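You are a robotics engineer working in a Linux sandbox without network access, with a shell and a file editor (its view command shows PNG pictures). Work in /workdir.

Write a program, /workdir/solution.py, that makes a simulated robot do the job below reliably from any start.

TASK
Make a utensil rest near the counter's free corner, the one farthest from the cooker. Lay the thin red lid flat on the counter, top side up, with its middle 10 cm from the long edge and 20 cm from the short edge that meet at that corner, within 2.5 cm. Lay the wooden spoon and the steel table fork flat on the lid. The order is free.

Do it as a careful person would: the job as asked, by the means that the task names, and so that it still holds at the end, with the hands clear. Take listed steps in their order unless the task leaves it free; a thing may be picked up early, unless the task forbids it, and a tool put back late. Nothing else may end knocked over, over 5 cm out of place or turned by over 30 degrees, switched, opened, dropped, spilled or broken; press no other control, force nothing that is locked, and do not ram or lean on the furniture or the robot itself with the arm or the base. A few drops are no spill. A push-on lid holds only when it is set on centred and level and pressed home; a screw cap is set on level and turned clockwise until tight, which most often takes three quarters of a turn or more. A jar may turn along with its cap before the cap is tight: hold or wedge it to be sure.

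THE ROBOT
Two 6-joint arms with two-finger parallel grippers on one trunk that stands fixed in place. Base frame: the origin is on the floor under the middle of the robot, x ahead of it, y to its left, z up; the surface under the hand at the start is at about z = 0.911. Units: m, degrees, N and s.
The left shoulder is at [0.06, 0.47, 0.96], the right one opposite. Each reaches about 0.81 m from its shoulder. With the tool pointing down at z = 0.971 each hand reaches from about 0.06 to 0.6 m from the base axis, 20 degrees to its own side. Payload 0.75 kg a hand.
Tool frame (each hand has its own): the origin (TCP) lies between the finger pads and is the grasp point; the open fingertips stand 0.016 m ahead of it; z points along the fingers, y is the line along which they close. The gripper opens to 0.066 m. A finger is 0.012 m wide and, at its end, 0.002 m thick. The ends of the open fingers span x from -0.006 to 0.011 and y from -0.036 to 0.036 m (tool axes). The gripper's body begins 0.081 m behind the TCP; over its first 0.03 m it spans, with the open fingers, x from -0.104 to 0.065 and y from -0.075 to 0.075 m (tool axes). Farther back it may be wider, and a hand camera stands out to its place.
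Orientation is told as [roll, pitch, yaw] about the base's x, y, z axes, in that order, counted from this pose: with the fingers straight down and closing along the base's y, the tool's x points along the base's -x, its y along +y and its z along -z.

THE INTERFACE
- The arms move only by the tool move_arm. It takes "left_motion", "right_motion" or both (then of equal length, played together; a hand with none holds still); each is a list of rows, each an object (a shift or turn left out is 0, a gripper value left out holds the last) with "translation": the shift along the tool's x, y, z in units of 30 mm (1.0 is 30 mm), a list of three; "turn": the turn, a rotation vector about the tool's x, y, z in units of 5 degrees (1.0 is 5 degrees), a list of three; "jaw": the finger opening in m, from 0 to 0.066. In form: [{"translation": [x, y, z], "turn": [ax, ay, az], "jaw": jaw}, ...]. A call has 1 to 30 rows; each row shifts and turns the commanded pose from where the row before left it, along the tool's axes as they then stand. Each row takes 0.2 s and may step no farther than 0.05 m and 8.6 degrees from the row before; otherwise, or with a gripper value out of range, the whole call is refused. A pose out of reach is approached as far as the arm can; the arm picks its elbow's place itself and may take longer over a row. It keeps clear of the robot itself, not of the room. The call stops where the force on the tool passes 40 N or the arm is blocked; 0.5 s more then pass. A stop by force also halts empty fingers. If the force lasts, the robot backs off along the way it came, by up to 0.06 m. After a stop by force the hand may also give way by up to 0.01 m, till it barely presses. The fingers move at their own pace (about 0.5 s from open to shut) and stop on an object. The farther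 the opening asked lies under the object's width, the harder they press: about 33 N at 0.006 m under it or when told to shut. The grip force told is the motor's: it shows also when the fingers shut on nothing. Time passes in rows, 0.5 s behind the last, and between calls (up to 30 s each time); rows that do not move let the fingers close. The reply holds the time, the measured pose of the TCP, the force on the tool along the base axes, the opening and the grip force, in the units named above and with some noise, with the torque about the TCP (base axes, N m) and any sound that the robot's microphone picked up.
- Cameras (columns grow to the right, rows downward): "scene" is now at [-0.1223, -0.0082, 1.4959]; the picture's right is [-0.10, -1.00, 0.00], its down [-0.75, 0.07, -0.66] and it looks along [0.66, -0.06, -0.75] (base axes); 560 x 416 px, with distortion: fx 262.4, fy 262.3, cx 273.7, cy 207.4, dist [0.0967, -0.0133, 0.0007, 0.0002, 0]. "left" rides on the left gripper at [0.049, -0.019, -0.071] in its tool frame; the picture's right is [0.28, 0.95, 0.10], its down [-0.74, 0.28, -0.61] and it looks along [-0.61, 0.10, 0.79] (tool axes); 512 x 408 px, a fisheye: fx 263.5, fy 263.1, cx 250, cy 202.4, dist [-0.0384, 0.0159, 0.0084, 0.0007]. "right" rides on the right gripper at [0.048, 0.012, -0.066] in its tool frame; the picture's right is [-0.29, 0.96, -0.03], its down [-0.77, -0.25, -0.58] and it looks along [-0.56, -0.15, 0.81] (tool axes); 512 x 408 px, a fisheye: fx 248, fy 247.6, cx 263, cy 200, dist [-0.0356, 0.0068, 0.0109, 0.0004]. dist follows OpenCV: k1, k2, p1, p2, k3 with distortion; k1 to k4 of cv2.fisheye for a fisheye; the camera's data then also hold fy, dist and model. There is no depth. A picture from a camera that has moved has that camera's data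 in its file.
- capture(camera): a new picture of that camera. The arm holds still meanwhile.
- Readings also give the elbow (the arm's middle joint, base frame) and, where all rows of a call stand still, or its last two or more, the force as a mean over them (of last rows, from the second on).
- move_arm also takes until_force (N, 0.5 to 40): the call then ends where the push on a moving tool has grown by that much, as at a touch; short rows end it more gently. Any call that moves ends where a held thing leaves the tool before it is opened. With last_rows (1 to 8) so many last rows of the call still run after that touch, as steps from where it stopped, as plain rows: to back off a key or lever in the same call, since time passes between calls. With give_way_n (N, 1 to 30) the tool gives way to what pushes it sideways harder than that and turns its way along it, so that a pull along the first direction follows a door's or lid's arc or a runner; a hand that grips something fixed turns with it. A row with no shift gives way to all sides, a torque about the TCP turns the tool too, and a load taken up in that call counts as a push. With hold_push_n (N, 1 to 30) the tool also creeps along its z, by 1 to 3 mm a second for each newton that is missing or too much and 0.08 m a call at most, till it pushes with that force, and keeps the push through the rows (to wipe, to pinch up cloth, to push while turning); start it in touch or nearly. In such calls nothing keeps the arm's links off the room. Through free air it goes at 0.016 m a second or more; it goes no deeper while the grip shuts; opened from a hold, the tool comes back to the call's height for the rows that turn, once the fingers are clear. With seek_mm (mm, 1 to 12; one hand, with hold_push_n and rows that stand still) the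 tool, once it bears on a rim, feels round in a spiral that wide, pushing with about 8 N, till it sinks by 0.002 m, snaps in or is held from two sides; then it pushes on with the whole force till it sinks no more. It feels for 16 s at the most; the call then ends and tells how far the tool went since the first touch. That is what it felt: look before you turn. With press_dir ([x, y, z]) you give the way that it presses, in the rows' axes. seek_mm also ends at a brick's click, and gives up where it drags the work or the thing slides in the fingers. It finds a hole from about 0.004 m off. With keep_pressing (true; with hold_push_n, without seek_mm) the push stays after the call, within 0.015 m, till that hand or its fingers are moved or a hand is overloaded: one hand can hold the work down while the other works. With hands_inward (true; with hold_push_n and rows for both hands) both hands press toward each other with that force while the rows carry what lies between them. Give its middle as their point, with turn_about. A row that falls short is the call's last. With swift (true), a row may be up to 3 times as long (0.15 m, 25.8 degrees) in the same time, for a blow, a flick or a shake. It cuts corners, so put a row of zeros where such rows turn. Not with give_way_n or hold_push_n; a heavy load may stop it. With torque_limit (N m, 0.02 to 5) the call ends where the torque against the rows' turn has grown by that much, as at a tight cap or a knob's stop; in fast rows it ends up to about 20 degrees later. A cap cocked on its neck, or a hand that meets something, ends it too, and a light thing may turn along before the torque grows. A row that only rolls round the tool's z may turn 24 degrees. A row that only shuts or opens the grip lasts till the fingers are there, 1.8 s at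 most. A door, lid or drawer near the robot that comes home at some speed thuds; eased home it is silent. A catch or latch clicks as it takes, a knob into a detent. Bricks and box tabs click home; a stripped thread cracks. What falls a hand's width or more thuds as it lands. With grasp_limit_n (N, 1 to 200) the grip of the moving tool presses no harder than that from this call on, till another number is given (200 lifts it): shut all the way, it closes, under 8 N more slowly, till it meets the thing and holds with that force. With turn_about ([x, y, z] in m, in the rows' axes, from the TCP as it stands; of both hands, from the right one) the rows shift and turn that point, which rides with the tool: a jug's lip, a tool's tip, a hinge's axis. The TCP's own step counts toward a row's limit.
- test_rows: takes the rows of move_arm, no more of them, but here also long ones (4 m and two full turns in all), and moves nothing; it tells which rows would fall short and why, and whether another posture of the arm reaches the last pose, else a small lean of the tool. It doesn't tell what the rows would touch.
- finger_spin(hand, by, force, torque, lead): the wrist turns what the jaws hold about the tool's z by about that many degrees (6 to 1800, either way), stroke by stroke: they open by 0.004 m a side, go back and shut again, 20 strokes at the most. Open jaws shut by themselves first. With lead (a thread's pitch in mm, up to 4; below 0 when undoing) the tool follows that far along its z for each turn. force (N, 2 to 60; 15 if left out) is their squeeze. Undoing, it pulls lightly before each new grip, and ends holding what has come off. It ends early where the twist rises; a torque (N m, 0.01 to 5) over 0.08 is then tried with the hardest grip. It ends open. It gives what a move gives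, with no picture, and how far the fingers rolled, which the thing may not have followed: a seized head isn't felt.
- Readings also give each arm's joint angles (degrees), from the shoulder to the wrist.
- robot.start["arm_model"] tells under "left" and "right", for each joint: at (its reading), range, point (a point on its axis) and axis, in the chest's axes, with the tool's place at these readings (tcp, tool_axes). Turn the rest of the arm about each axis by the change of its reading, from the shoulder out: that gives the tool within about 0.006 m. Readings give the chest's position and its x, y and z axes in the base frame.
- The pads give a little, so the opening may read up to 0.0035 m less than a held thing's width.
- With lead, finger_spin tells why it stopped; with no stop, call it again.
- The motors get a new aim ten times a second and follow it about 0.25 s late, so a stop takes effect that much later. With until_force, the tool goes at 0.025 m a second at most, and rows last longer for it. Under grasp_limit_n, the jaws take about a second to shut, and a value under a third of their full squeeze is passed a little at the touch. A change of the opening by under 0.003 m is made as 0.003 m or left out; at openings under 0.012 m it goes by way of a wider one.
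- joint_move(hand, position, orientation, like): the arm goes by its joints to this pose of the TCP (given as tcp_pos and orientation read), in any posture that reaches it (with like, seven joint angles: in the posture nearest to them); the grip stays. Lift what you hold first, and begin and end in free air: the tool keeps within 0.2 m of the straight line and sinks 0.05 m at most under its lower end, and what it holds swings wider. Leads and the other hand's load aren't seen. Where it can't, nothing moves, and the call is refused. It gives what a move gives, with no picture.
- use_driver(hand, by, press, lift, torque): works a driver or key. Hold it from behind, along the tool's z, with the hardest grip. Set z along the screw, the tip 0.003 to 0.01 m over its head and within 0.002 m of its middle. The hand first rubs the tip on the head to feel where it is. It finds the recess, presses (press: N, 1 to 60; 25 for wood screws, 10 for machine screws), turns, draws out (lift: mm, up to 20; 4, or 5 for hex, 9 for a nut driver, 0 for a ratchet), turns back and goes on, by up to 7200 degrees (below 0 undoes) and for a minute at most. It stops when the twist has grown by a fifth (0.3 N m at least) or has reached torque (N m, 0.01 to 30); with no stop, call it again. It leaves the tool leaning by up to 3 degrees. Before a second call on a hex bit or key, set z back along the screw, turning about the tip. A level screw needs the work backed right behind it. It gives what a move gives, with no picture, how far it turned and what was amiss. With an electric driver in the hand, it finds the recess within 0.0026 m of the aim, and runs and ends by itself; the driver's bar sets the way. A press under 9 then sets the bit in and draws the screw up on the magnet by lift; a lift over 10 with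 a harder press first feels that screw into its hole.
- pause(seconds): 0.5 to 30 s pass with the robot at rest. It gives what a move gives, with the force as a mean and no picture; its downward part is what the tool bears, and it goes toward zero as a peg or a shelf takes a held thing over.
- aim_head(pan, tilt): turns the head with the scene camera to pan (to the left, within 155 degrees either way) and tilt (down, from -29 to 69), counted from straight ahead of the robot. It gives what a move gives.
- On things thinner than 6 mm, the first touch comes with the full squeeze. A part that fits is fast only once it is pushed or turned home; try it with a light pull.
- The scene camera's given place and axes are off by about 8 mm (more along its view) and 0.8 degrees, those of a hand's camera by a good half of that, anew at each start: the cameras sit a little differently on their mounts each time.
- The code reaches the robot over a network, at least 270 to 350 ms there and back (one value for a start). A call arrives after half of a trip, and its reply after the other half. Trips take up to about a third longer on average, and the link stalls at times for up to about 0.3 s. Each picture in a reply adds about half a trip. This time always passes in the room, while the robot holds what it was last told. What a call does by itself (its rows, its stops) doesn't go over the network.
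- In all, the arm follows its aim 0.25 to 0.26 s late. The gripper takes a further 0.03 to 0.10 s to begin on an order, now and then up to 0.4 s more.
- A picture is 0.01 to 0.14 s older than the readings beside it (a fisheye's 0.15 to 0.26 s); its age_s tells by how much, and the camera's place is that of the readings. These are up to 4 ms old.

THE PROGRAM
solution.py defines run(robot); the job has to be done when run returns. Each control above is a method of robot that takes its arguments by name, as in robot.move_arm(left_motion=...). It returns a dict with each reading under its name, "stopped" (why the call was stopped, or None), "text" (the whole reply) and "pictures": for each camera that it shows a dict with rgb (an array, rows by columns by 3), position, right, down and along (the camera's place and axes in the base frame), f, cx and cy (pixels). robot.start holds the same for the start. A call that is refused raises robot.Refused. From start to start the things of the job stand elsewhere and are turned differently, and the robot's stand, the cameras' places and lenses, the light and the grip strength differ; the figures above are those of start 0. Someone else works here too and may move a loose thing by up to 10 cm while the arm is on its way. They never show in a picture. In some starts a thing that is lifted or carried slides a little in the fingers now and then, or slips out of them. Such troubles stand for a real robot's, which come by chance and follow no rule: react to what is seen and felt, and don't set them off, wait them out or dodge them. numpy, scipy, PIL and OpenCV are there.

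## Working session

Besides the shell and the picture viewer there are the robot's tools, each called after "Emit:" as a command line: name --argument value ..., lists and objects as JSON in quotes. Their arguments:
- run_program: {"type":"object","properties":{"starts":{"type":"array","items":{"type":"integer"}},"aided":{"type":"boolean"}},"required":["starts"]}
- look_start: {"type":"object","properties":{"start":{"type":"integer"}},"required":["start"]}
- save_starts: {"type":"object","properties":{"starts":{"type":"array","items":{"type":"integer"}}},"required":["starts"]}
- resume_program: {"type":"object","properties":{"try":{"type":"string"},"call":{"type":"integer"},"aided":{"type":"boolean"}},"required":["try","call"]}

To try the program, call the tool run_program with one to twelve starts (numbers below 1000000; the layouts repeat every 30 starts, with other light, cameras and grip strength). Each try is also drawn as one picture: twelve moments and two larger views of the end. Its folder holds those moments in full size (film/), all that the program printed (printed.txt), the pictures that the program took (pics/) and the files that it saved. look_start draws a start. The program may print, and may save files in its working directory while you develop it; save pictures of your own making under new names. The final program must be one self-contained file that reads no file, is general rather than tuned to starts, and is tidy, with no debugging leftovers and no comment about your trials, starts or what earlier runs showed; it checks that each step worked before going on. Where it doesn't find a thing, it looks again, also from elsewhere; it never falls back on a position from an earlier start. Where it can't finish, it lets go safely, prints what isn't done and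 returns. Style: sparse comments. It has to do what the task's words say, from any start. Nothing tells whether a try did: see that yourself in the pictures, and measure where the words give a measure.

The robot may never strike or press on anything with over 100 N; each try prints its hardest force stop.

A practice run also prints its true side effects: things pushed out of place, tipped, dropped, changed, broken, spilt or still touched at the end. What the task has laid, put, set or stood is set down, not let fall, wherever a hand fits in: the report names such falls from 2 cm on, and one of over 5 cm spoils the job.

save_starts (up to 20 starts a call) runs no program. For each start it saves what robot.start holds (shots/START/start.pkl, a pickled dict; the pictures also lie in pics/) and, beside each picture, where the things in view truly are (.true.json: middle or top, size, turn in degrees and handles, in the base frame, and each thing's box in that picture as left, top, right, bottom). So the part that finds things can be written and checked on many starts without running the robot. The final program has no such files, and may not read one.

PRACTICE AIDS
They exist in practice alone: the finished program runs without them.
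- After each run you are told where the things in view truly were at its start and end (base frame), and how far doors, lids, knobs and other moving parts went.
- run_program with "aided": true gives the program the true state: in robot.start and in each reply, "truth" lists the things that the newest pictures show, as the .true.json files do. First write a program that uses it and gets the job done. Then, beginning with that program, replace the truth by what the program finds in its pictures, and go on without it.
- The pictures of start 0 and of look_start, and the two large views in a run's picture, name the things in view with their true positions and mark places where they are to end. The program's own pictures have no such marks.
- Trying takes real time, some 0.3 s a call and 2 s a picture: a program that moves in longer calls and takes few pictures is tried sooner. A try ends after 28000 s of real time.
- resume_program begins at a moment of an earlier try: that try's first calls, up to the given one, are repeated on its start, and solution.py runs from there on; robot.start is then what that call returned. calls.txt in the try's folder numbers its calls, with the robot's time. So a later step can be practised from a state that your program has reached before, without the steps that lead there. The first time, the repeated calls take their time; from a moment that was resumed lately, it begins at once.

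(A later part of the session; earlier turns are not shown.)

```bash
cd /workdir && cat src/e_job.py; cat src/z_debug.py; cat mk.sh build.sh dl.sh
```

```text
# ---------------------------------------------------------------- the job

ON_LID = 0.025
GOAL = (0.2, 0.1)
SURE = {LID: 0.37, SPOON: 0.5, FORK: 0.33}
HOVER = 0.04
SLOTS = {FORK: (-0.008, 0.011), SPOON: (0.012, 0.021)}
RESTS = {FORK: ((-0.08, 0.032), (0.045, 0.018)), SPOON: ((-0.09, 0.033), (0.06, 0.033))}
THINGS = (LID, FORK, SPOON)


def overlap(first, second, margin):
    """Whether two (shape, spot) come closer to each other than the margin."""
    (shape, spot), (other, other_spot) = first, second
    x, y = spot.to_local(other_spot.to_world(other.outline * other_spot.size)).T
    width = np.interp(x, shape.rows[:, 0], shape.rows[:, 1])
    return ((abs(x) < shape.rows[-1, 0] + margin) & (abs(y) < width + margin)).any()


class Job:
    def __init__(self, robot):
        self.robot = robot
        self.arms = [Arm(robot, side) for side in ('left', 'right')]
        self.calibration = Calibration(self.arms)
        self.pan = robot.start['head pan, tilt'][0]
        self.spots, self.in_scene, self.done = {}, {}, set()
        self.scene = self.corner = self.rough_corner = None
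        self.clutter = Terrain()

    @property
    def counter(self):
        return self.calibration.counter

    def terrain(self, *without):
        return self.clutter.plus(thing for thing in self.spots.items() if thing[0] not in without)

    # ------------------------------------------------------------ moving

    def travel(self, arm, p, R, load=None, jaw=None):
        """Go to a pose, or as close above it as is clear. A load is carried low."""
        arm.anchor()
        start = arm.wanted_pose()
        points, room = HAND, np.full(len(HAND), 0.006 if load else 0.02)
        if load:
            shape, grasp = load
            underside = shape.outline * [1, 1, 0]
            points = np.r_[points, (underside - GRASPS[shape].points[grasp]) @ GRASPS[shape].turns[grasp]]
            room = np.r_[room, np.full(len(underside), 0.014)]
        terrain = self.terrain(load and load[0]).widened(0.01 if load else 0.02)
        poses = arm.path(start, (p, R), 0.025 if load else 0.04)
        places = np.array([p + points @ R.T for p, R in poses])
        rise = np.maximum((terrain.at(places) + self.counter + room - places[..., 2]).max(1), 0)
        steps = abs(np.subtract.outer(*[np.arange(len(poses))] * 2))
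        rise = (rise - 0.012 * np.maximum(steps - 1, 0)).max(1)
        lift = [(start[0] + z * UP, start[1]) for z in np.arange(rise[0], 0, -0.012)[::-1]]
        arm.trace(lift + [(p + z * UP, R) for (p, R), z in zip(poses, rise)], jaw, rest=1)

    def take_turn(self, arm, near):
        """Clear the other arm away and see that this one is calibrated."""
        for other in self.arms:
            if other is not arm:
                other.park()
        if arm.parked:
            heading = arm.to_polar(np.append(near, 0), DOWNWARD)[0]
            self.travel(arm, *arm.from_polar([heading, 0.36, 1.12, 0, 0, 0]))
        if self.calibration.support(arm) < 3:
            self.calibrate(arm, near)

    def calibrate(self, arm, near):
        xy = Terrain.GRID.points(0)[..., :2]
        bare = on_counter(self.corner, xy) * (1 - 25 * self.terrain().heights)
        merit = blur(bare, 16) - 0.5 * np.linalg.norm(xy - near, axis=2)
        merit -= 5 * np.maximum(np.linalg.norm(xy - arm.shoulder[:2], axis=2) - 0.5, 0)
        target = xy.reshape(-1, 2)[merit.argmax()]
        heading, radius = arm.to_polar(np.append(target, 0), DOWNWARD)[:2]
        for n, (out, rise, lean, spin) in enumerate([(0, 0, 0, -80), (0, 0, 0, 0), (0.08, 0, 20, 80), (0, 0.02, 0, 45),
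                                                     (0.06, 0.02, 20, -40), (0.04, 0.04, 10, 10)]):
            if n >= 3 and self.calibration.support(arm) >= 3:
                break
            self.travel(arm, *arm.from_polar([heading, min(radius, 0.47) + out, 1.05 + rise, 0,
                                              -np.radians(lean), np.radians(spin)]), jaw=WIDE)
            self.snap(arm, learn=True)

    # ------------------------------------------------------------ looking

    def snap(self, arm, learn=False):
        view = View(self.robot.capture(camera=arm.side)['pictures'][arm.side], arm)
        if learn:
            self.calibration.add_view(view)
        finder = Finder(view, self.counter)
        if not arm.holding():
            arm.finger_masks.append(finder.hidden)
            finder.hidden = np.mean(arm.finger_masks, axis=0) > 0.7
        return finder

    def look(self, arm, xy, axis, distance=0.25):
        self.take_turn(arm, xy)
        terrain = self.terrain().widened(0.03)
        for p, R in arm.viewpoints(np.append(xy, self.counter), axis, distance):
            hand = p + HAND @ R.T
            if (hand[:, 2] - self.counter - terrain.at(hand)).min() > 0.02:
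                self.travel(arm, p, R, jaw=WIDE)
                return self.snap(arm, learn=True)
        if distance > 0.4:
            raise Trouble(f'the {arm.side} hand cannot look there')
        return self.look(arm, xy, axis, distance + 0.06)

    def nearest_arm(self, xy):
        return min(self.arms, key=lambda arm: np.linalg.norm(arm.shoulder[:2] - xy) + 0.05 * arm.parked)

    def seen_on_lid(self, spot, view):
        eye = view.pose()[0]
        xy = spot.xy + (eye[:2] - spot.xy) * (ON_LID - spot.lift) / (eye[2] - self.counter - spot.lift)
        return (abs(self.spots[LID].to_local(xy)) < [0.09, 0.05]).all()

    def sight(self, finder, shape, centre, half, sure=None):
        """Note where the thing lies if the view shows it near the centre."""
        found = finder.find(shape, centre, half)
        if shape is not LID and LID in self.spots and np.linalg.norm(self.spots[LID].xy - centre) < np.max(half) + 0.1:
            found = [spot for spot in found + finder.find(shape, centre, half, ON_LID)
                     if self.seen_on_lid(spot, finder.view) == bool(spot.lift)]
        found = [spot for spot in found if spot.score > (sure or SURE[shape]) and on_counter(self.corner, spot.xy, -0.02)]
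        if found:
            self.spots[shape] = max(found, key=lambda spot: spot.score)
        return bool(found)

    def locate(self, arm, shape):
        """Measure the thing with the hand camera, and whatever else of the job lies in view."""
        spot = self.spots[shape]
        for twist, distance in ((0, 0.25), (0.9, 0.3)):
            finder = self.look(arm, spot.xy, spot.yaw + twist, distance)
            for other, known in list(self.spots.items()):
                if other is not shape and other not in self.done:
                    now = finder.track(other, known, 0.035)
                    self.spots[other] = now if now.score > 0.5 else known
            if self.sight(finder, shape, spot.xy, 0.14):
                return
        del self.spots[shape]
        self.scene = None
        raise Trouble(f'the {shape.name} is not where it was')

    def survey(self):
        """Take in the whole counter with the scene camera."""
        for arm in self.arms:
            arm.park()
        for turned in (0, 25, -25, 50):
            self.robot.aim_head(pan=self.pan + turned, tilt=46)
            self.scene = Finder(View(self.robot.capture(camera='scene')['pictures']['scene']), self.counter)
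            self.rough_corner = self.scene.find_corner(Spot([0.33, 0.2], -np.pi / 2), (0.95, 0.15), 14)
            if self.rough_corner.score > 0.3:
                break
        self.corner = self.corner or self.rough_corner
        for shape in (LID, SPOON):
            if shape not in self.spots:
                self.sight(self.scene, shape, self.corner.to_world([0.45, 0.26]), (0.28, 0.46), 0.55)
        self.in_scene = {}
        self.map_clutter()

    def map_clutter(self):
        for shape, spot in self.spots.items():
            if shape not in self.in_scene:
                self.in_scene[shape] = self.scene.track(shape, spot, 0.04)
        self.clutter = Terrain.from_scene(self.scene, self.rough_corner, self.in_scene.items())

    def search(self, shape):
        """Look with the hands wherever the scene picture suggests, then all over the counter."""
        def promise(spot):
            far = np.linalg.norm(spot.xy - self.nearest_arm(spot.xy).shoulder[:2])
            taken = any(overlap((shape, spot), thing, 0.005) for thing in self.in_scene.items())
            tall = self.clutter.at(spot.to_world(shape.outline)).max() > 0.08
            return spot.score - 2 * max(far - 0.72, 0) - 0.4 * (taken + tall + self.scene.runs_on(shape, spot))

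        if not self.scene:
            self.survey()
        if shape in self.spots:
            return
        guesses = self.scene.find(shape, self.corner.to_world([0.45, 0.26]), (0.28, 0.46), count=12)
        places = []
        for guess in sorted(guesses, key=promise, reverse=True):
            if on_counter(self.corner, guess.xy, 0.03) and all(np.linalg.norm(guess.xy - p.xy) > 0.08 for p in places):
                places.append(guess)
        sweep = [Spot(self.corner.to_world([along, inward]), self.corner.yaw)
                 for along in (0.13, 0.35, 0.57, 0.79) for inward in (0.37, 0.14)]
        for place in places[:3] + sweep:
            try:
                finder = self.look(self.nearest_arm(place.xy), place.xy, place.yaw)
            except Trouble:
                continue
            if self.sight(finder, shape, place.xy, 0.16):
                self.map_clutter()
                return
        self.scene = None
        raise Trouble(f'the {shape.name} was not found')

    def inspect(self, arm):
        """Measure the corner and what lies near it in one picture, and note what is as it should be."""
        self.done = set()
        for along, half in ((0.14, 0.07), (0.09, 0.11)):
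            finder = self.look(arm, self.corner.to_world([along, 0.08]), self.corner.yaw, 0.3)
            corner = finder.find_corner(self.corner, (half, half), 6)
            if corner.score > 0.3:
                break
        else:
            raise Trouble("the counter's corner is not clear to see")
        self.corner, corner.arm = corner, arm
        goal = corner.to_world(GOAL)
        for shape in THINGS:
            if shape in self.spots and np.linalg.norm(self.spots[shape].xy - goal) < 0.1:
                if self.sight(finder, shape, goal, 0.12) and self.in_place(shape):
                    self.done.add(shape)

    def in_place(self, shape):
        spot = self.spots[shape]
        if shape is LID:
            return np.linalg.norm(self.corner.to_local(spot.xy) - GOAL) < 0.014
        if LID not in self.done:
            return False
        lid = self.spots[LID]
        shift = -spot.to_local(lid.xy)[0] - SLOTS[shape][0]
        rests = all(abs(lid.to_local(spot.to_world([along, 0]))[1]) < most for along, most in RESTS[shape])
        crossed = any(overlap((shape, spot), (other, self.spots[other]), -0.004) for other in self.done - {LID})
        return spot.lift > 0 and abs(shift) < 0.025 and rests and not crossed

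    # ------------------------------------------------------------ choosing

    def targets(self, shape):
        goal = self.corner.to_world(GOAL)
        if shape is LID:
            return [Spot(goal, self.corner.yaw + np.radians(twist)) for twist in (-20, 0, 20, 160, 180, 200)]
        lid = self.spots[LID] if LID in self.done else Spot(goal, self.corner.yaw)
        frames = [Spot(lid.xy, lid.yaw + half_turn) for half_turn in (0, np.pi)]
        return [Spot(frame.to_world(np.multiply(SLOTS[shape], [1, side])), frame.yaw, ON_LID, self.spots[shape].size)
                for frame in frames for side in (-1, 1)]

    def plan(self, shape, arms, ignoring=(), keep_free=()):
        """The next move on the thing's cheapest way to its place, or out of the lid's way."""
        spot = self.spots[shape]
        others = [thing for thing in self.spots.items() if thing[0] not in (shape, *ignoring)]
        terrain = self.clutter.plus(others)
        planner = Planner(shape, terrain, self.counter, self.corner)
        if shape is LID:
            targets = [t for t in self.targets(LID) if not any(overlap((LID, t), other, 0.015) for other in others)]
        else:
            targets = [t for t in self.targets(shape) if keep_free
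                       or not any(overlap((shape, t), other, 0.0) for other in others if other[1].lift)]
        move = planner.direct(arms, spot, [] if keep_free else targets)
        if move.cost > planner.STOPOVER + 1:
            taken = terrain.plus((LID, place) for place in [*self.targets(LID), *keep_free])
            move = min(move, planner.indirect(arms, spot, self.arms, targets, taken), key=lambda move: move.cost)
        return move

    def next_move(self, shape, arms):
        """Like plan, but first clears away what lies on the lid or bars its way. Gives each thing's arms."""
        move = self.plan(shape, arms[shape])
        if shape is LID:
            needed = [self.spots[LID]]
            if move.cost > 9:
                unhindered = self.plan(LID, arms[LID], ignoring=THINGS)
                if unhindered.cost < move.cost - 4:
                    needed += [unhindered.target, self.targets(LID)[0]]
            for other in (SPOON, FORK):
                if other in self.spots and any(overlap((LID, place), (other, self.spots[other]), 0.02 * (n > 0))
                                               for n, place in enumerate(needed)):
                    move = self.plan(other, arms[other], keep_free=needed)
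                    break
        if move.cost == np.inf:
            raise Trouble(f'no way was found to move the {move.shape.name}')
        return move

    # ------------------------------------------------------------ handling

    def pick(self, arm, shape, grasp):
        grasps = GRASPS[shape]
        spot = self.spots[shape]
        p, R = grasps.pose(spot, self.counter, grasp)
        self.travel(arm, p + HOVER * UP, R, jaw=WIDE)
        spot = self.snap(arm).track(shape, spot, 0.02)
        if spot.score < 0.3:
            raise Trouble(f'the {shape.name} has moved')
        self.spots[shape] = spot
        p, R = grasps.pose(spot, self.counter, grasp)
        arm.move(p + 0.02 * UP, R, 0.015, jaw=grasps.jaw)
        arm.settle()
        arm.move(p + 0.003 * UP, R, 0.015)
        arm.press([{}] * 10)
        if abs(arm.pose()[0][2] - p[2]) < 0.004 and not grasps.floor + spot.lift:
            self.calibration.add_touch(arm)
        if not grasps.level[grasp]:
            arm.grip(0.016, 2)
            arm.press([{}] * 6)
        if shape is LID:
            arm.press([{'jaw': 0.0}] + [{}] * 3, 3)
        else:
            arm.grip(0.0)
        if not arm.holding():
            raise Trouble(f'the fingers missed the {shape.name}')
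        p, R = arm.wanted_pose()
        arm.move(p + 0.018 * UP, R, 0.006)

    def place(self, arm, shape, grasp, target):
        p, R = GRASPS[shape].pose(target, self.counter, grasp)
        self.travel(arm, p + 0.016 * UP, R, load=(shape, grasp))
        if target.lift:
            p = p + self.lid_shift(arm, shape, grasp)
        arm.move(p + 0.012 * UP, R, 0.01)
        arm.settle()
        arm.move(p, R, 0.005)
        arm.settle(0.003, 1)
        self.spots[shape] = target

    def lid_shift(self, arm, shape, grasp):
        """How far to the side the lid lies of where it should, as seen past the thing in the fingers."""
        finder, lid = self.snap(arm), self.spots[LID]
        finder.hidden |= finder.silhouettes([(shape, GRASPS[shape].spot(*arm.pose(), self.counter, grasp))], 0.003)
        now = finder.track(LID, lid, 0.02)
        if now.score < NEUTRAL - 0.01:
            raise Trouble('the lid has moved')
        across = lid.to_local(now.xy)[1] if now.score > 0.3 else 0.0
        return rot_z(lid.yaw) @ [0, across, 0]

    def let_go(self, arm):
        arm.grip(min(arm.gap() + 0.016, WIDE))
        p, R = arm.wanted_pose()
        arm.move(p + 0.03 * UP - 0.03 * R[:, 2], R, 0.02)

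    def transfer(self, move):
        _, shape, arm, grasp, target = move
        self.scene = None
        try:
            self.pick(arm, shape, grasp)
            self.place(arm, shape, grasp, target)
        except Trouble:
            self.corner.arm = None
            if not (arm.holding() and self.attempt(self.place, arm, shape, grasp, self.spots[shape])):
                if arm.holding():
                    self.attempt(arm.press, [{}] * 20)
                if arm.gap() < 0.02:
                    self.spots[shape].xy = GRASPS[shape].spot(*arm.pose(), self.counter, grasp).xy
            raise
        finally:
            self.let_go(arm)

    def at_goal(self, spot):
        return np.linalg.norm(self.corner.to_local(spot.xy) - GOAL) < 0.06

    def advance(self, shape):
        """Take the thing one move nearer to its place."""
        arms = dict.fromkeys(THINGS, self.arms)
        if shape not in self.spots:
            self.search(shape)
        while shape not in self.done and (shape is LID or LID in self.done):
            move = self.next_move(shape, arms)
            if self.at_goal(move.target) and self.corner.arm is not move.arm:
                self.inspect(move.arm)
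                arms[move.shape] = (move.arm,)
            elif arms[move.shape] != [move.arm]:
                self.locate(move.arm, move.shape)
                arms[move.shape] = [move.arm]
            else:
                self.transfer(move)
                if self.at_goal(move.target):
                    self.inspect(move.arm)
                return

    def work(self):
        tries = dict.fromkeys(THINGS, 0)
        for shape in (LID, SPOON, FORK):
            self.attempt(self.search, shape)
        while True:
            waiting = [shape for shape in THINGS if shape not in self.done and tries[shape] < 9]
            if not waiting or LID not in self.done and LID not in waiting:
                return
            tries[waiting[0]] += 1
            self.attempt(self.advance, waiting[0])

    def attempt(self, step, *arguments):
        try:
            step(*arguments)
        except (Trouble, self.robot.Refused) as trouble:
            print(trouble)
            return False
        return True


def run(robot):
    job = Job(robot)
    job.work()
    for arm in job.arms:
        job.attempt(arm.park)
    left = [shape.name for shape in THINGS if shape not in job.done]
    print('Not in place: ' + ', '.join(left) if left else 'The spoon and the fork lie on the lid near the corner.')


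import pickle, time, traceback
LOG=[]
import builtins
DBG=None
def dprint(*a,**k): builtins.print(*a,**k,file=DBG)
NAMES={'lid':'lid','spoon':'wooden spoon','fork':'fork'}
class Spy:
    def __init__(s,r): s.r=r; s.start=r.start; s.Refused=r.Refused; s.truth={}; LOG.append(('start',{},r.start)); s.see(r.start); s.t=0
    def see(s,r):
        for t in r.get('truth') or []: s.truth[t['name']]=t
    def __getattr__(s,n):
        def f(**k):
            try: r=getattr(s.r,n)(**k)
            except s.Refused as e: dprint('REFUSED',n,e); raise
            LOG.append((n,k,r)); s.see(r); s.t=r.get('clock',s.t)
            if n=='capture' and JOB: k['cal']=JOB[0].calibration.values()
            if r.get('stopped'): dprint(f'[{len(LOG)-1}] STOPPED',r['stopped'])
            for l in r['text'].split('\n'):
                if 'sound' in l.lower() or 'heard' in l.lower(): dprint(f'[{len(LOG)-1}] SOUND',l[:200])
            return r
        return f
def show(a,tag,target=None):
    p,R=a.pose(); pa,Ra=target or a.wanted_pose(); r=a.reply; h=a.side
    dprint(f"[{len(LOG)-1}] {tag} t={r['clock']:.0f} {h}",np.round(p,4),'err',np.round((p-pa)*1000,1),np.round(np.degrees(rotation_vector(R@Ra.T)),1),'F',r[h+'_force'],'gap',r[h+'_finger_gap'],'slack',round(float(a.slack(p,R))))
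def showcal(c):
    x=c.values(); g=np.linalg.norm(c.misfits(x),axis=1)
    for n,a in enumerate(c.arms):
        if any(v.arm is a for v in c.views): dprint('  cal',a.side,np.round(np.degrees(a.offsets),1),np.round(a.mount_error[:3]*1000,1),np.round(np.degrees(a.mount_error[3:]),1),end='')
    dprint(' z',round(c.counter,4),'pairs',len(c.pairs),'n',len(g),'med',np.round(np.median(g),2) if len(g) else '','in',np.round((g<2).mean(),2) if len(g) else '')
def sp(s): return 'None' if s is None else f'({s.xy[0]:.3f},{s.xy[1]:.3f},{np.degrees(wrap(s.yaw)):.0f}° l{s.lift} s{s.score:.2f})'
def terr(shape,spot):
    t=JOB[0].robot.truth.get(NAMES[shape.name])
    if not t: return ''
    ts=Spot(t['centre'],np.radians(t['yaw'])); d=ts.to_local(spot.xy)*1000
    return f"err {np.round(d)} {np.degrees(wrap(spot.yaw-ts.yaw,np.pi if shape is LID else 2*np.pi)):.0f}° tilt {t['tilt']} z {t['foot_top_z']}"
JOB=[]
def hook(cls,name):
    def deco(f):
        old=getattr(cls,name); setattr(cls,name,lambda s,*a,**k: f(old,s,*a,**k))
    return deco
def install():
    @hook(Job,'__init__')
    def _(old,s,r): old(s,r); JOB[:]=[s]
    def note(s,kind,shape,f,half):
        i=max(n for n,l in enumerate(LOG) if l[0]=='capture' and any(p is s.view.lens for p in l[2]['pictures'].values()))
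        if f[0].seen<0.1: return
        LOG[i][1].setdefault('finds',[]).append((shape.name,kind,half,f[0].lift,None,[(x.xy,x.yaw,x.size,x.score) for x in f[:3]],JOB[0].calibration.values()))
        dprint(f'    [{i}] {kind}',shape.name,'half',half,sp(f[0]),f'seen {f[0].seen:.2f} size {f[0].size:.2f} next',[round(float(x.score),2) for x in f[1:3]],terr(shape,f[0]))
    @hook(Finder,'find')
    def _(old,s,shape,centre,half,*a,**k): f=old(s,shape,centre,half,*a,**k); note(s,'find',shape,f,half); return f
    @hook(Finder,'track')
    def _(old,s,shape,known,half): f=old(s,shape,known,half); note(s,'track',shape,[f],half); return f
    @hook(Finder,'find_corner')
    def _(old,s,*a): c=old(s,*a); dprint('    corner',sp(c)); return c
    for name in('survey','search','locate','inspect','calibrate','pick','place','let_go','advance'):
        @hook(Job,name)
        def _(old,s,*a,name=name,**k):
            dprint(f'[{len(LOG)-1}] ==',name,*[getattr(x,'name',None) or getattr(x,'side','') for x in a])
            try: return old(s,*a,**k)
            except Trouble as t: dprint('  TROUBLE in',name,t); raise
            finally:
                if name in('calibrate','pick'): showcal(s.calibration)
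                if name=='inspect':
                    dprint('  done',[x.name for x in s.done],'lid at',np.round(s.corner.to_local(s.spots[LID].xy),4) if LID in s.spots else None,
                           *[f"{u.name} {np.round(s.spots[LID].to_local(s.spots[u].xy)*1000)} {np.degrees(wrap(s.spots[u].yaw-s.spots[LID].yaw)):.0f}°" for u in(FORK,SPOON) if u in s.spots and s.spots[u].lift and LID in s.spots])
    @hook(Job,'plan')
    def _(old,s,shape,*a,**k):
        t=time.process_time(); m=old(s,shape,*a,**k); g=GRASPS[shape]
        dprint('  plan',shape.name,list(k),f'cost {m.cost:.2f}',m.arm and m.arm.side,m.arm and (np.round(g.points[m.grasp][:2],3).tolist(),np.round(g.turns[m.grasp][:,2],2).tolist()),'->',sp(m.target),'GOAL' if m.arm and s.at_goal(m.target) else '',f'{time.process_time()-t:.1f}s'); return m
    for name in('trace','settle','grip','press','anchor'):
        @hook(Arm,name)
        def _(old,s,*a,name=name,**k):
            n=len(LOG); w=s.wanted_pose()
            try: return old(s,*a,**k)
            finally:
                if len(LOG)>n: show(s,'  '+name,w if name=='press' else None)
real_run=run
def print(*a,**k):
    if DBG is None or DBG.name!="dbg.txt": return builtins.print(*a,**k)
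    dprint("PRINT",*a); builtins.print(' '.join(map(str,a))[:70])
def run(robot):
    global DBG
    DBG=open('dbg.txt','w'); install(); spy=Spy(robot)
    try: globals().get('main',real_run)(spy); print('calls',len(LOG),'t',round(spy.t))
    except Exception as e: dprint(traceback.format_exc()); print('CRASH',repr(e))
    finally: DBG.close(); pickle.dump(LOG,open('log.pkl','wb'))
#!/bin/bash
cd /workdir; ./build.sh src/a_core.py src/b_view.py src/c_find.py src/d_plan.py src/e_job.py src/z_debug.py "$@"
#!/bin/bash
# usage: build.sh file...  (appended after the sources given)
cd /workdir; cat "$@" > solution.py; python3 -m py_compile solution.py && wc -l solution.py
#!/bin/bash
# dl.sh run from to : debug lines between two call numbers
awk -v a=$2 -v b=$3 '{ if (match($0,/\[[0-9]+\]/) && RSTART<8) n=substr($0,RSTART+1,RLENGTH-2)+0; if (n>=a && n<=b) print }' /workdir/runs/$1/dbg.txt | sed -E 's/ +/ /g; s/\[ /[/g; s/ \]/]/g' | cut -c1-${4:-170}
```

```bash
cd /workdir && ./mk.sh && ls runs | tail -20 && cat dev/tr.py dev/v1.py dev/off.py | head -150; df -h /workdir | tail -1
```

```text
1352 solution.py
013_start77
013_start79
013_start80
013_start81
013_start84
013_start85
013_start87
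013_start88
014_start0
014_start14
014_start73
015_start61
015_start64
015_start68
015_start69
015_start87
015_start88
016_start64
016_start68
016_start87
import pickle,sys
L=pickle.load(open(f'/workdir/runs/{sys.argv[1]}/log.pkl','rb')); last={}
for i in range(int(sys.argv[2]),min(len(L),int(sys.argv[3])+1)):
    n,k,r=L[i]
    for t in r.get('truth') or []:
        if t['name'] in('lid','fork','wooden spoon'):
            s=(t['centre'],t['yaw'],t['tilt'],t['foot_top_z'])
            if last.get(t['name'])!=s: print(i,n,t['name'],*s)
            last[t['name']]=s
exec(open('/workdir/dev/off.py').read())
# usage: v1.py run:i,i,i run:i ...   draws logged finds
ims=[];lab=[]
for a in sys.argv[1:]:
    run_,ii=a.split(':'); run_=os.path.basename(glob.glob(f'/workdir/runs/{run_}')[0]); arms,cal,V=load(run_,False); L=pickle.load(open(f'/workdir/runs/{run_}/log.pkl','rb'))
    for i in map(int,ii.split(',')):
        v=[v for v in V if v.i==i][0]; im=bgr(v.rgb); t=''
        for name,c,half,lift,yaw,F,x in L[i][1].get('finds',[]):
            cal.assign(x); sh={s.name:s for s in THINGS}[name]; xy,y,sz,sc=F[0]
            if sc>0.13: draw(im,v,sh,Spot(xy,y,lift,sz),cal.counter,(0,255,0) if not lift else (255,255,0)); t+=f' {name[0]}{sc:.2f}'
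        if v.arm:
            h=Finder(v,cal.counter).hidden; im[h^ndi.binary_erosion(h)]=(255,0,255)
        ims.append(im); lab.append(f'{run_[9:]}:{i}'+t)
montage(ims,3,'/workdir/v/a.png',lab)
import sys,pickle,time,glob,os
sys.path.insert(0,'/workdir')
from mont import montage
for f_ in sorted(glob.glob('/workdir/src/[a-y]_*.py'))+['/workdir/src/z_debug.py']: exec(compile(open(f_).read(),f_,'exec'))
def load(run_,calib=True,skip=()):
    L=pickle.load(open(f'/workdir/runs/{run_}/log.pkl','rb'))
    class R_: start=L[0][2]
    arms=[Arm(R_,s) for s in('left','right')]; cal=Calibration(arms); V=[]; T={}; last=L[0][2]
    for i,(n,k,r) in enumerate(L):
        T=dict(T)
        for t in r.get('truth') or []: T[t['name']]=t
        if 'left_tcp_pos' in r: last=r
        if n=='capture':
            c=k['camera']; v=View(r['pictures'][c],None if c=='scene' else arms[c=='right']); v.truth=T; v.i=i; v.cam=c; v.last=last; v.seen={t['name'] for t in r.get('truth') or []}; V.append(v)
            if calib and c!='scene' and last[c+'_finger_gap']>0.06 and i not in skip and last[c+'_joint angles'][3]>20: cal.add_view(v)
    return arms,cal,V
def bgr(x): return np.clip(x,0,255).astype(np.uint8)[...,::-1].copy()
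def plane(v,o,eu,ev,nu,nv,res):
    P=np.array(o)+(np.arange(nv)-nv/2)[:,None,None]*res*np.array(ev)+(np.arange(nu)-nu/2)[None,:,None]*res*np.array(eu)
    im=bgr(cv2.remap(v.rgb,*v.project(P),cv2.INTER_CUBIC))
    s=int(round(0.01/res)); im[nv//2%s::s,nu//2%s::s]=(255,0,0); im[nv//2,::3]=(0,255,0); im[::3,nu//2]=(0,255,0)
    return im
def dataset(sel=None):
    D=pickle.load(open('/workdir/dev/cache.pkl','rb'))
    for run_,d in D.items():
        if sel and int(run_.split('start')[1]) not in sel: continue
        if 'laminate counter' not in d['T']: continue
        arms,cal,V=load(run_,False); cal.assign(d['x'])
        for v in V: v.tag=d['tags'][v.i]
        cal.views=[v for v in V if v.arm]
        yield int(run_.split('start')[1]),arms,cal,V,d['T']
def true_corner(T):
    c=T['laminate counter']; u=direction(np.radians(c['yaw'])); v=np.array([-u[1],u[0]])
    return np.array(c['top'][:2])-0.80*u-0.39*v,np.radians(c['yaw']),c['top'][2]
NAMES={'lid':'lid','spoon':'wooden spoon','fork':'fork'}
def draw(im,v,shape,spot,counter,col=(0,255,0),k=1):
    P=np.c_[spot.to_world(shape.outline*spot.size),counter+spot.lift+shape.outline[:,2]]
    for a,b in zip(*v.project(P)):
        a,b=int(round((a+.5)*k-.5)),int(round((b+.5)*k-.5))
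        if 0<=a<im.shape[1] and 0<=b<im.shape[0]: im[b,a]=col
def err(shape,spot,t):
    ts=Spot(t['centre'],np.radians(t['yaw'])); d=ts.to_local(spot.xy)*1000
    return np.r_[d,np.degrees(wrap(spot.yaw-ts.yaw,np.pi if shape is LID else 2*np.pi))]
def crop(v,img,shape,spot,counter,nu=460,nv=150,res=0.0008):
    y=spot.yaw; z=counter+spot.lift+shape.outline[:,2].mean(); c=np.r_[spot.xy,z]
    P=c+(np.arange(nv)-nv/2)[:,None,None]*res*np.r_[direction(y-np.pi/2),0]+(np.arange(nu)-nu/2)[None,:,None]*res*np.r_[direction(y),0]
    im=bgr(cv2.remap(img,*v.project(P),cv2.INTER_LINEAR))
    Q=np.c_[spot.to_world(shape.outline*spot.size),counter+spot.lift+shape.outline[:,2]]; o=v.pose()[0]
    Q=o+(Q-o)*((z-o[2])/(Q[:,2]-o[2]))[:,None]
    for a,b in spot.to_local(Q)/res:
        a,b=int(round(nu/2+a)),int(round(nv/2-b))
        if 0<=a<nu and 0<=b<nv: im[b,a]=(0,255,0)
    return im
/dev/vda        252G  2.2G   80G   3% /
```

Emit:
run_program --starts '[61,64,68,69,87,88]' --aided true

```text
start 61: the program ran to its end; ended at 214 s after 93 calls; force stops 0; side effects: none; picture: runs/017_start61/film.png
truly, at the start (base frame, m): lid middle [0.415, -0.2, 0.923], turned -58.0 degrees; laminate counter top [0.709, -0.342, 0.904], turned -85.0 degrees; wooden spoon middle [0.432, 0.041, 0.912], turned -155.0 degrees; fork middle [0.637, 0.182, 0.915], turned -149.0 degrees
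truly, at the end (base frame, m): lid middle [0.368, 0.228, 0.923], turned -85.0 degrees; laminate counter top [0.709, -0.342, 0.904], turned -85.0 degrees; wooden spoon middle [0.391, 0.218, 0.939], turned -86.0 degrees; fork middle [0.355, 0.231, 0.94], turned -85.0 degrees
truly, parts that move: pepper mill head turns from 0 (shut) to 360 (open) degrees: 0 at the start, 0 to 0 on the way, 0 at the end
the left arm stopped: stopped in row 7 (left hand): the held thing lef
The spoon and the fork lie on the lid near the corner.
calls 94 t 214

start 64: the program ran to its end; ended at 451 s after 192 calls; force stops 10, the hardest at 40 N; side effects: none; picture: runs/017_start64/film.png
truly, at the start (base frame, m): lid middle [0.349, -0.166, 0.928], turned -87.0 degrees; wooden spoon middle [0.605, 0.006, 0.917], turned -120.0 degrees; fork middle [0.661, 0.243, 0.92], turned -133.0 degrees; pepper mill head middle [0.556, -0.439, 1.052], turned to 0.0 degrees (shut 0.0, open 360.0)
truly, at the end (base frame, m): lid middle [0.385, 0.135, 0.928], turned -88.0 degrees; laminate counter top [0.706, -0.449, 0.909], turned -87.0 degrees; wooden spoon middle [0.599, 0.07, 0.917], turned -119.0 degrees; fork middle [0.396, 0.143, 0.945], turned -88.0 degrees
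truly, parts that move: pepper mill head turns from 0 (shut) to 360 (open) degrees: 0 at the start, 0 to 0 on the way, 0 at the end
the fingers missed the spoon
the right arm stopped: stopped in row 4 (right hand): the force on the
the right arm stopped: stopped in row 4 (right hand): the force on the
the right arm stopped: stopped in row 4 (right hand): the force on the
the right arm stopped: stopped (right hand): the force on the tool pas
the right arm stopped: stopped in row 4 (right hand): the force on the
the right arm stopped: stopped in row 4 (right hand): the force on the
the right arm stopped: stopped in row 4 (right hand): the force on the
the right arm stopped: stopped in row 4 (right hand): the force on the
the right arm stopped: stopped in row 3 (right hand): the force on the
Not in place: spoon
calls 193 t 450

start 68: the program ran to its end; ended at 277 s after 110 calls; force stops 0; side effects: wooden spoon doesn't lie flat; picture: runs/017_start68/film.png
truly, at the start (base frame, m): lid middle [0.396, -0.36, 0.923], turned -89.0 degrees; laminate counter top [0.693, -0.546, 0.905], turned -91.0 degrees; wooden spoon middle [0.613, -0.124, 0.912], turned -52.0 degrees; fork middle [0.669, 0.089, 0.916], turned -30.0 degrees
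truly, at the end (base frame, m): lid middle [0.415, 0.062, 0.923], turned -89.0 degrees; laminate counter top [0.693, -0.546, 0.905], turned -91.0 degrees; wooden spoon middle [0.397, 0.036, 0.938], turned -88.0 degrees; fork middle [0.425, 0.069, 0.94], turned -91.0 degrees
truly, parts that move: pepper mill head turns from 0 (shut) to 360 (open) degrees: 0 at the start, 0 to 0 on the way, 0 at the end
the right arm stopped: stopped in row 9 (right hand): the held thing l
The spoon and the fork lie on the lid near the corner.
calls 111 t 277

start 69: the program ran to its end; ended at 403 s after 182 calls; force stops 5, the hardest at 40 N; side effects: wooden spoon doesn't lie flat; picture: runs/017_start69/film.png
truly, at the start (base frame, m): lid middle [0.434, -0.25, 0.93], turned -69.0 degrees; laminate counter top [0.718, -0.359, 0.911], turned -90.0 degrees; wooden spoon middle [0.564, -0.016, 0.919], turned -92.0 degrees; fork middle [0.726, 0.194, 0.923], turned 28.0 degrees; pepper mill head middle [0.583, -0.578, 1.054], turned to 0.0 degrees (shut 0.0, open 360.0); pepper mill middle [0.583, -0.578, 0.971], turned -89.0 degrees; salt shaker middle [0.636, -0.627, 0.955], turned -90.0 degrees; potato masher middle [0.645, -0.36, 0.941], turned 57.0 degrees
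truly, at the end (base frame, m): lid middle [0.421, 0.243, 0.93], turned -90.0 degrees; laminate counter top [0.718, -0.359, 0.911], turned -90.0 degrees; wooden spoon middle [0.4, 0.232, 0.946], turned -87.0 degrees; fork middle [0.737, 0.179, 0.923], turned 32.0 degrees
truly, parts that move: pepper mill head turns from 0 (shut) to 360 (open) degrees: 0 at the start, 0 to 0 on the way, 0 at the end
the left arm stopped: stopped in row 4 (left hand): the force on the t
the left arm stopped: stopped in row 4 (left hand): the force on the t
the left arm stopped: stopped in row 4 (left hand): the force on the t
the fingers missed the fork
the left arm stopped: stopped in row 2 (left hand): the force on the t
the left arm stopped: stopped in row 4 (left hand): the force on the t
the fingers missed the fork
no way was found to move the fork
no way was found to move the fork
Not in place: fork
calls 183 t 402

start 87: the program ran to its end; ended at 241 s after 102 calls; force stops 0; side effects: wooden spoon doesn't lie flat; picture: runs/017_start87/film.png
truly, at the start (base frame, m): lid middle [0.331, -0.036, 0.93], turned -109.0 degrees; laminate counter top [0.627, -0.365, 0.912], turned -96.0 degrees; wooden spoon middle [0.484, 0.091, 0.92], turned -14.0 degrees; fork middle [0.688, 0.318, 0.922], turned 70.0 degrees; pepper mill head middle [0.499, -0.388, 1.055], turned to 0.0 degrees (shut 0.0, open 360.0); pepper mill middle [0.499, -0.388, 0.971], turned -119.0 degrees; salt shaker middle [0.502, -0.488, 0.956], turned -70.0 degrees
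truly, at the end (base frame, m): lid middle [0.393, 0.262, 0.93], turned -95.0 degrees; laminate counter top [0.627, -0.365, 0.912], turned -96.0 degrees; wooden spoon middle [0.37, 0.251, 0.946], turned -95.0 degrees; fork middle [0.402, 0.257, 0.946], turned 85.0 degrees
truly, parts that move: pepper mill head turns from 0 (shut) to 360 (open) degrees: 0 at the start, 0 to 0 on the way, 0 at the end
The spoon and the fork lie on the lid near the corner.
calls 103 t 241

start 88: the program ran to its end; ended at 182 s after 73 calls; force stops 9, the hardest at 40 N; side effects: lid was let fall 2 cm into its place; picture: runs/017_start88/film.png
truly, at the start (base frame, m): lid middle [0.46, -0.203, 0.924], turned -95.0 degrees; laminate counter top [0.755, -0.356, 0.905], turned -89.0 degrees; wooden spoon middle [0.692, 0.117, 0.913], turned -41.0 degrees; fork middle [0.568, 0.012, 0.916], turned -160.0 degrees; pepper mill head middle [0.61, -0.51, 1.048], turned to 0.0 degrees (shut 0.0, open 360.0); pepper mill middle [0.61, -0.51, 0.965], turned -42.0 degrees; salt shaker middle [0.72, -0.566, 0.949], turned -48.0 degrees
truly, at the end (base frame, m): lid middle [0.477, -0.174, 0.924], turned -98.0 degrees; laminate counter top [0.755, -0.356, 0.905], turned -89.0 degrees; wooden spoon middle [0.692, 0.117, 0.913], turned -41.0 degrees; fork middle [0.568, 0.012, 0.916], turned -160.0 degrees; lemon half middle [0.912, -0.154, 0.926]; plastic board middle [0.955, -0.04, 0.911], turned -101.0 degrees
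truly, parts that move: pepper mill head turns from 0 (shut) to 360 (open) degrees: 0 at the start, 0 to 0 on the way, 0 at the end
the right arm stopped: stopped in row 6 (right hand): the held thing l
no way was found to move the lid
the left arm stopped: stopped in row 4 (left hand): the force on the t
the left arm stopped: stopped in row 4 (left hand): the force on the t
the left arm stopped: stopped (left hand): the force on the tool passe
the left arm stopped: stopped (left hand): the force on the tool passe
the left arm stopped: stopped in row 3 (left hand): the force on the t
the left arm stopped: stopped in row 3 (left hand): the force on the t
the left arm stopped: stopped in row 4 (left hand): the force on the t
the left arm stopped: stopped (left hand): the force on the tool passe
Not in place: lid, fork, spoon
calls 74 t 182
```

```bash
cd /workdir && grep -n "STOPPED\|TROUBLE\|REFUSED\|==\|plan" runs/017_start64/dbg.txt | sed -E 's/ +/ /g' | cut -c1-200 | head -90
```

```text
1:[0] == search lid
2:[0] == survey
15:[8] == search spoon
16:[8] == search fork
19:[9] == calibrate left 
27:[17] == advance lid
28: plan lid [] cost 0.96 left ([0.023, 0.044], [-0.41, 0.0, -0.91]) -> (0.377,0.157,92° l0.0 s0.00) GOAL 0.0s
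29:[17] == inspect left
33: plan lid [] cost 0.98 left ([0.023, 0.044], [-0.41, 0.0, -0.91]) -> (0.382,0.136,92° l0.0 s0.00) GOAL 0.0s
34:[19] == locate left lid
37: plan lid [] cost 1.62 left ([0.024, 0.044], [-0.5, 0.0, -0.87]) -> (0.382,0.136,92° l0.0 s0.00) GOAL 0.0s
38:[21] == pick left lid 
47:[29] == place left lid 
52:[33] == let_go left
55:[35] == inspect left
60:[37] == advance fork
61: plan fork [] cost 5.58 left ([0.003, -0.002], [-0.41, 0.22, -0.89]) -> (0.524,0.201,-118° l0.0 s0.00) 0.6s
62:[37] == locate left fork
66: plan fork [] cost 5.55 left ([0.003, -0.002], [-0.41, 0.22, -0.89]) -> (0.524,0.201,-118° l0.0 s0.00) 0.5s
67:[39] == pick left fork 
79:[50] == place left fork 
84:[54] == let_go left
87:[56] == advance fork
88: plan fork [] cost 0.04 left ([-0.015, 0.0], [0.0, 0.0, -1.0]) -> (0.369,0.144,-88° l0.025 s0.00) GOAL 0.0s
89:[56] == locate left fork
94: plan fork [] cost 0.04 left ([-0.015, 0.0], [0.0, 0.0, -1.0]) -> (0.391,0.144,-88° l0.025 s0.00) GOAL 0.0s
95:[58] == pick left fork 
104:[65] == place left fork 
110:[70] == let_go left
113:[72] == inspect left
120:[74] == advance spoon
121: plan spoon [] cost 1.58 right ([0.045, 0.0], [-0.59, 0.0, -0.81]) -> (0.359,0.123,-88° l0.025 s0.00) GOAL 0.0s
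122:[74] == inspect right
126:[77] == calibrate right 
137: plan spoon [] cost 1.61 right ([0.045, 0.0], [-0.59, 0.0, -0.81]) -> (0.360,0.122,-88° l0.025 s0.00) GOAL 0.0s
138:[85] == locate right spoon
142: plan spoon [] cost 1.66 right ([0.045, 0.0], [-0.59, 0.0, -0.81]) -> (0.360,0.122,-88° l0.025 s0.00) GOAL 0.0s
143:[87] == pick right spoon 
150: TROUBLE in pick the fingers missed the spoon
152:[93] == let_go right
155: TROUBLE in advance the fingers missed the spoon
157:[95] == advance spoon
158: plan spoon [] cost 1.96 right ([0.045, 0.0], [-0.59, 0.0, -0.81]) -> (0.360,0.122,-88° l0.025 s0.00) GOAL 0.0s
159:[95] == inspect right
167: plan spoon [] cost 1.94 right ([0.045, 0.0], [-0.59, 0.0, -0.81]) -> (0.360,0.123,-87° l0.025 s0.00) GOAL 0.0s
168:[98] == locate right spoon
171: plan spoon [] cost 7.65 right ([0.045, -0.001], [-0.67, 0.09, -0.74]) -> (0.466,-0.001,-177° l0.0 s0.00) 1.0s
172:[100] == pick right spoon 
184:[112] == place right spoon 
186:[114] STOPPED stopped in row 4 (right hand): the force on the tool passed its limit at 40 N (the readings are from after the stop); the commanded pose is now the measured one
188: TROUBLE in place the right arm stopped: stopped in row 4 (right hand): the force on the tool passed its limit at 40 N (the readings are from after the stop); the commanded pose is now the measure
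189:[114] == place right spoon 
194:[118] == let_go right
197: TROUBLE in advance the right arm stopped: stopped in row 4 (right hand): the force on the tool passed its limit at 40 N (the readings are from after the stop); the commanded pose is now the measu
199:[120] == advance spoon
200: plan spoon [] cost 7.46 right ([0.045, -0.001], [-0.67, 0.09, -0.74]) -> (0.466,-0.001,-177° l0.0 s0.00) 0.9s
201:[120] == locate right spoon
205: plan spoon [] cost 6.80 right ([0.045, -0.001], [-0.67, 0.09, -0.74]) -> (0.466,-0.001,-177° l0.0 s0.00) 0.9s
206:[122] == pick right spoon 
209:[125] STOPPED stopped in row 4 (right hand): the force on the tool passed its limit at 40 N (the readings are from after the stop); the commanded pose is now the measured one
211: TROUBLE in pick the right arm stopped: stopped in row 4 (right hand): the force on the tool passed its limit at 40 N (the readings are from after the stop); the commanded pose is now the measured
213:[125] == let_go right
216: TROUBLE in advance the right arm stopped: stopped in row 4 (right hand): the force on the tool passed its limit at 40 N (the readings are from after the stop); the commanded pose is now the measu
218:[127] == advance spoon
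219: plan spoon [] cost 3.45 right ([0.045, -0.0], [-0.67, 0.0, -0.74]) -> (0.360,0.123,-87° l0.025 s0.00) GOAL 0.0s
220:[127] == inspect right
228: plan spoon [] cost 3.45 right ([0.045, -0.0], [-0.67, 0.0, -0.74]) -> (0.361,0.124,-88° l0.025 s0.00) GOAL 0.0s
229:[130] == locate right spoon
233: plan spoon [] cost 6.81 right ([0.045, -0.001], [-0.67, 0.09, -0.74]) -> (0.392,-0.086,-57° l0.0 s0.00) 1.0s
234:[132] == pick right spoon 
245:[141] == place right spoon 
246:[142] STOPPED stopped (right hand): the force on the tool passed its limit at 40 N (the readings are from after the stop); the commanded pose is now the measured one
248: TROUBLE in place the right arm stopped: stopped (right hand): the force on the tool passed its limit at 40 N (the readings are from after the stop); the commanded pose is now the measured one
249:[142] == place right spoon 
251:[144] STOPPED stopped in row 4 (right hand): the force on the tool passed its limit at 40 N (the readings are from after the stop); the commanded pose is now the measured one
253: TROUBLE in place the right arm stopped: stopped in row 4 (right hand): the force on the tool passed its limit at 40 N (the readings are from after the stop); the commanded pose is now the measure
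256:[145] == let_go right
259: TROUBLE in advance the right arm stopped: stopped (right hand): the force on the tool passed its limit at 40 N (the readings are from after the stop); the commanded pose is now the measured one
261:[147] == advance spoon
262: plan spoon [] cost 7.02 right ([0.045, -0.001], [-0.67, 0.09, -0.74]) -> (0.392,-0.086,-57° l0.0 s0.00) 0.9s
263:[147] == locate right spoon
268: plan spoon [] cost 6.90 right ([0.045, -0.001], [-0.67, 0.09, -0.74]) -> (0.392,-0.086,-57° l0.0 s0.00) 1.0s
269:[150] == pick right spoon 
272:[153] STOPPED stopped in row 4 (right hand): the force on the tool passed its limit at 40 N (the readings are from after the stop); the commanded pose is now the measured one
274: TROUBLE in pick the right arm stopped: stopped in row 4 (right hand): the force on the tool passed its limit at 40 N (the readings are from after the stop); the commanded pose is now the measured
276:[153] == let_go right
279: TROUBLE in advance the right arm stopped: stopped in row 4 (right hand): the force on the tool passed its limit at 40 N (the readings are from after the stop); the commanded pose is now the measu
281:[155] == advance spoon
282: plan spoon [] cost 6.87 right ([0.045, -0.001], [-0.67, 0.09, -0.74]) -> (0.392,-0.086,-57° l0.0 s0.00) 1.0s
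283:[155] == locate right spoon
```

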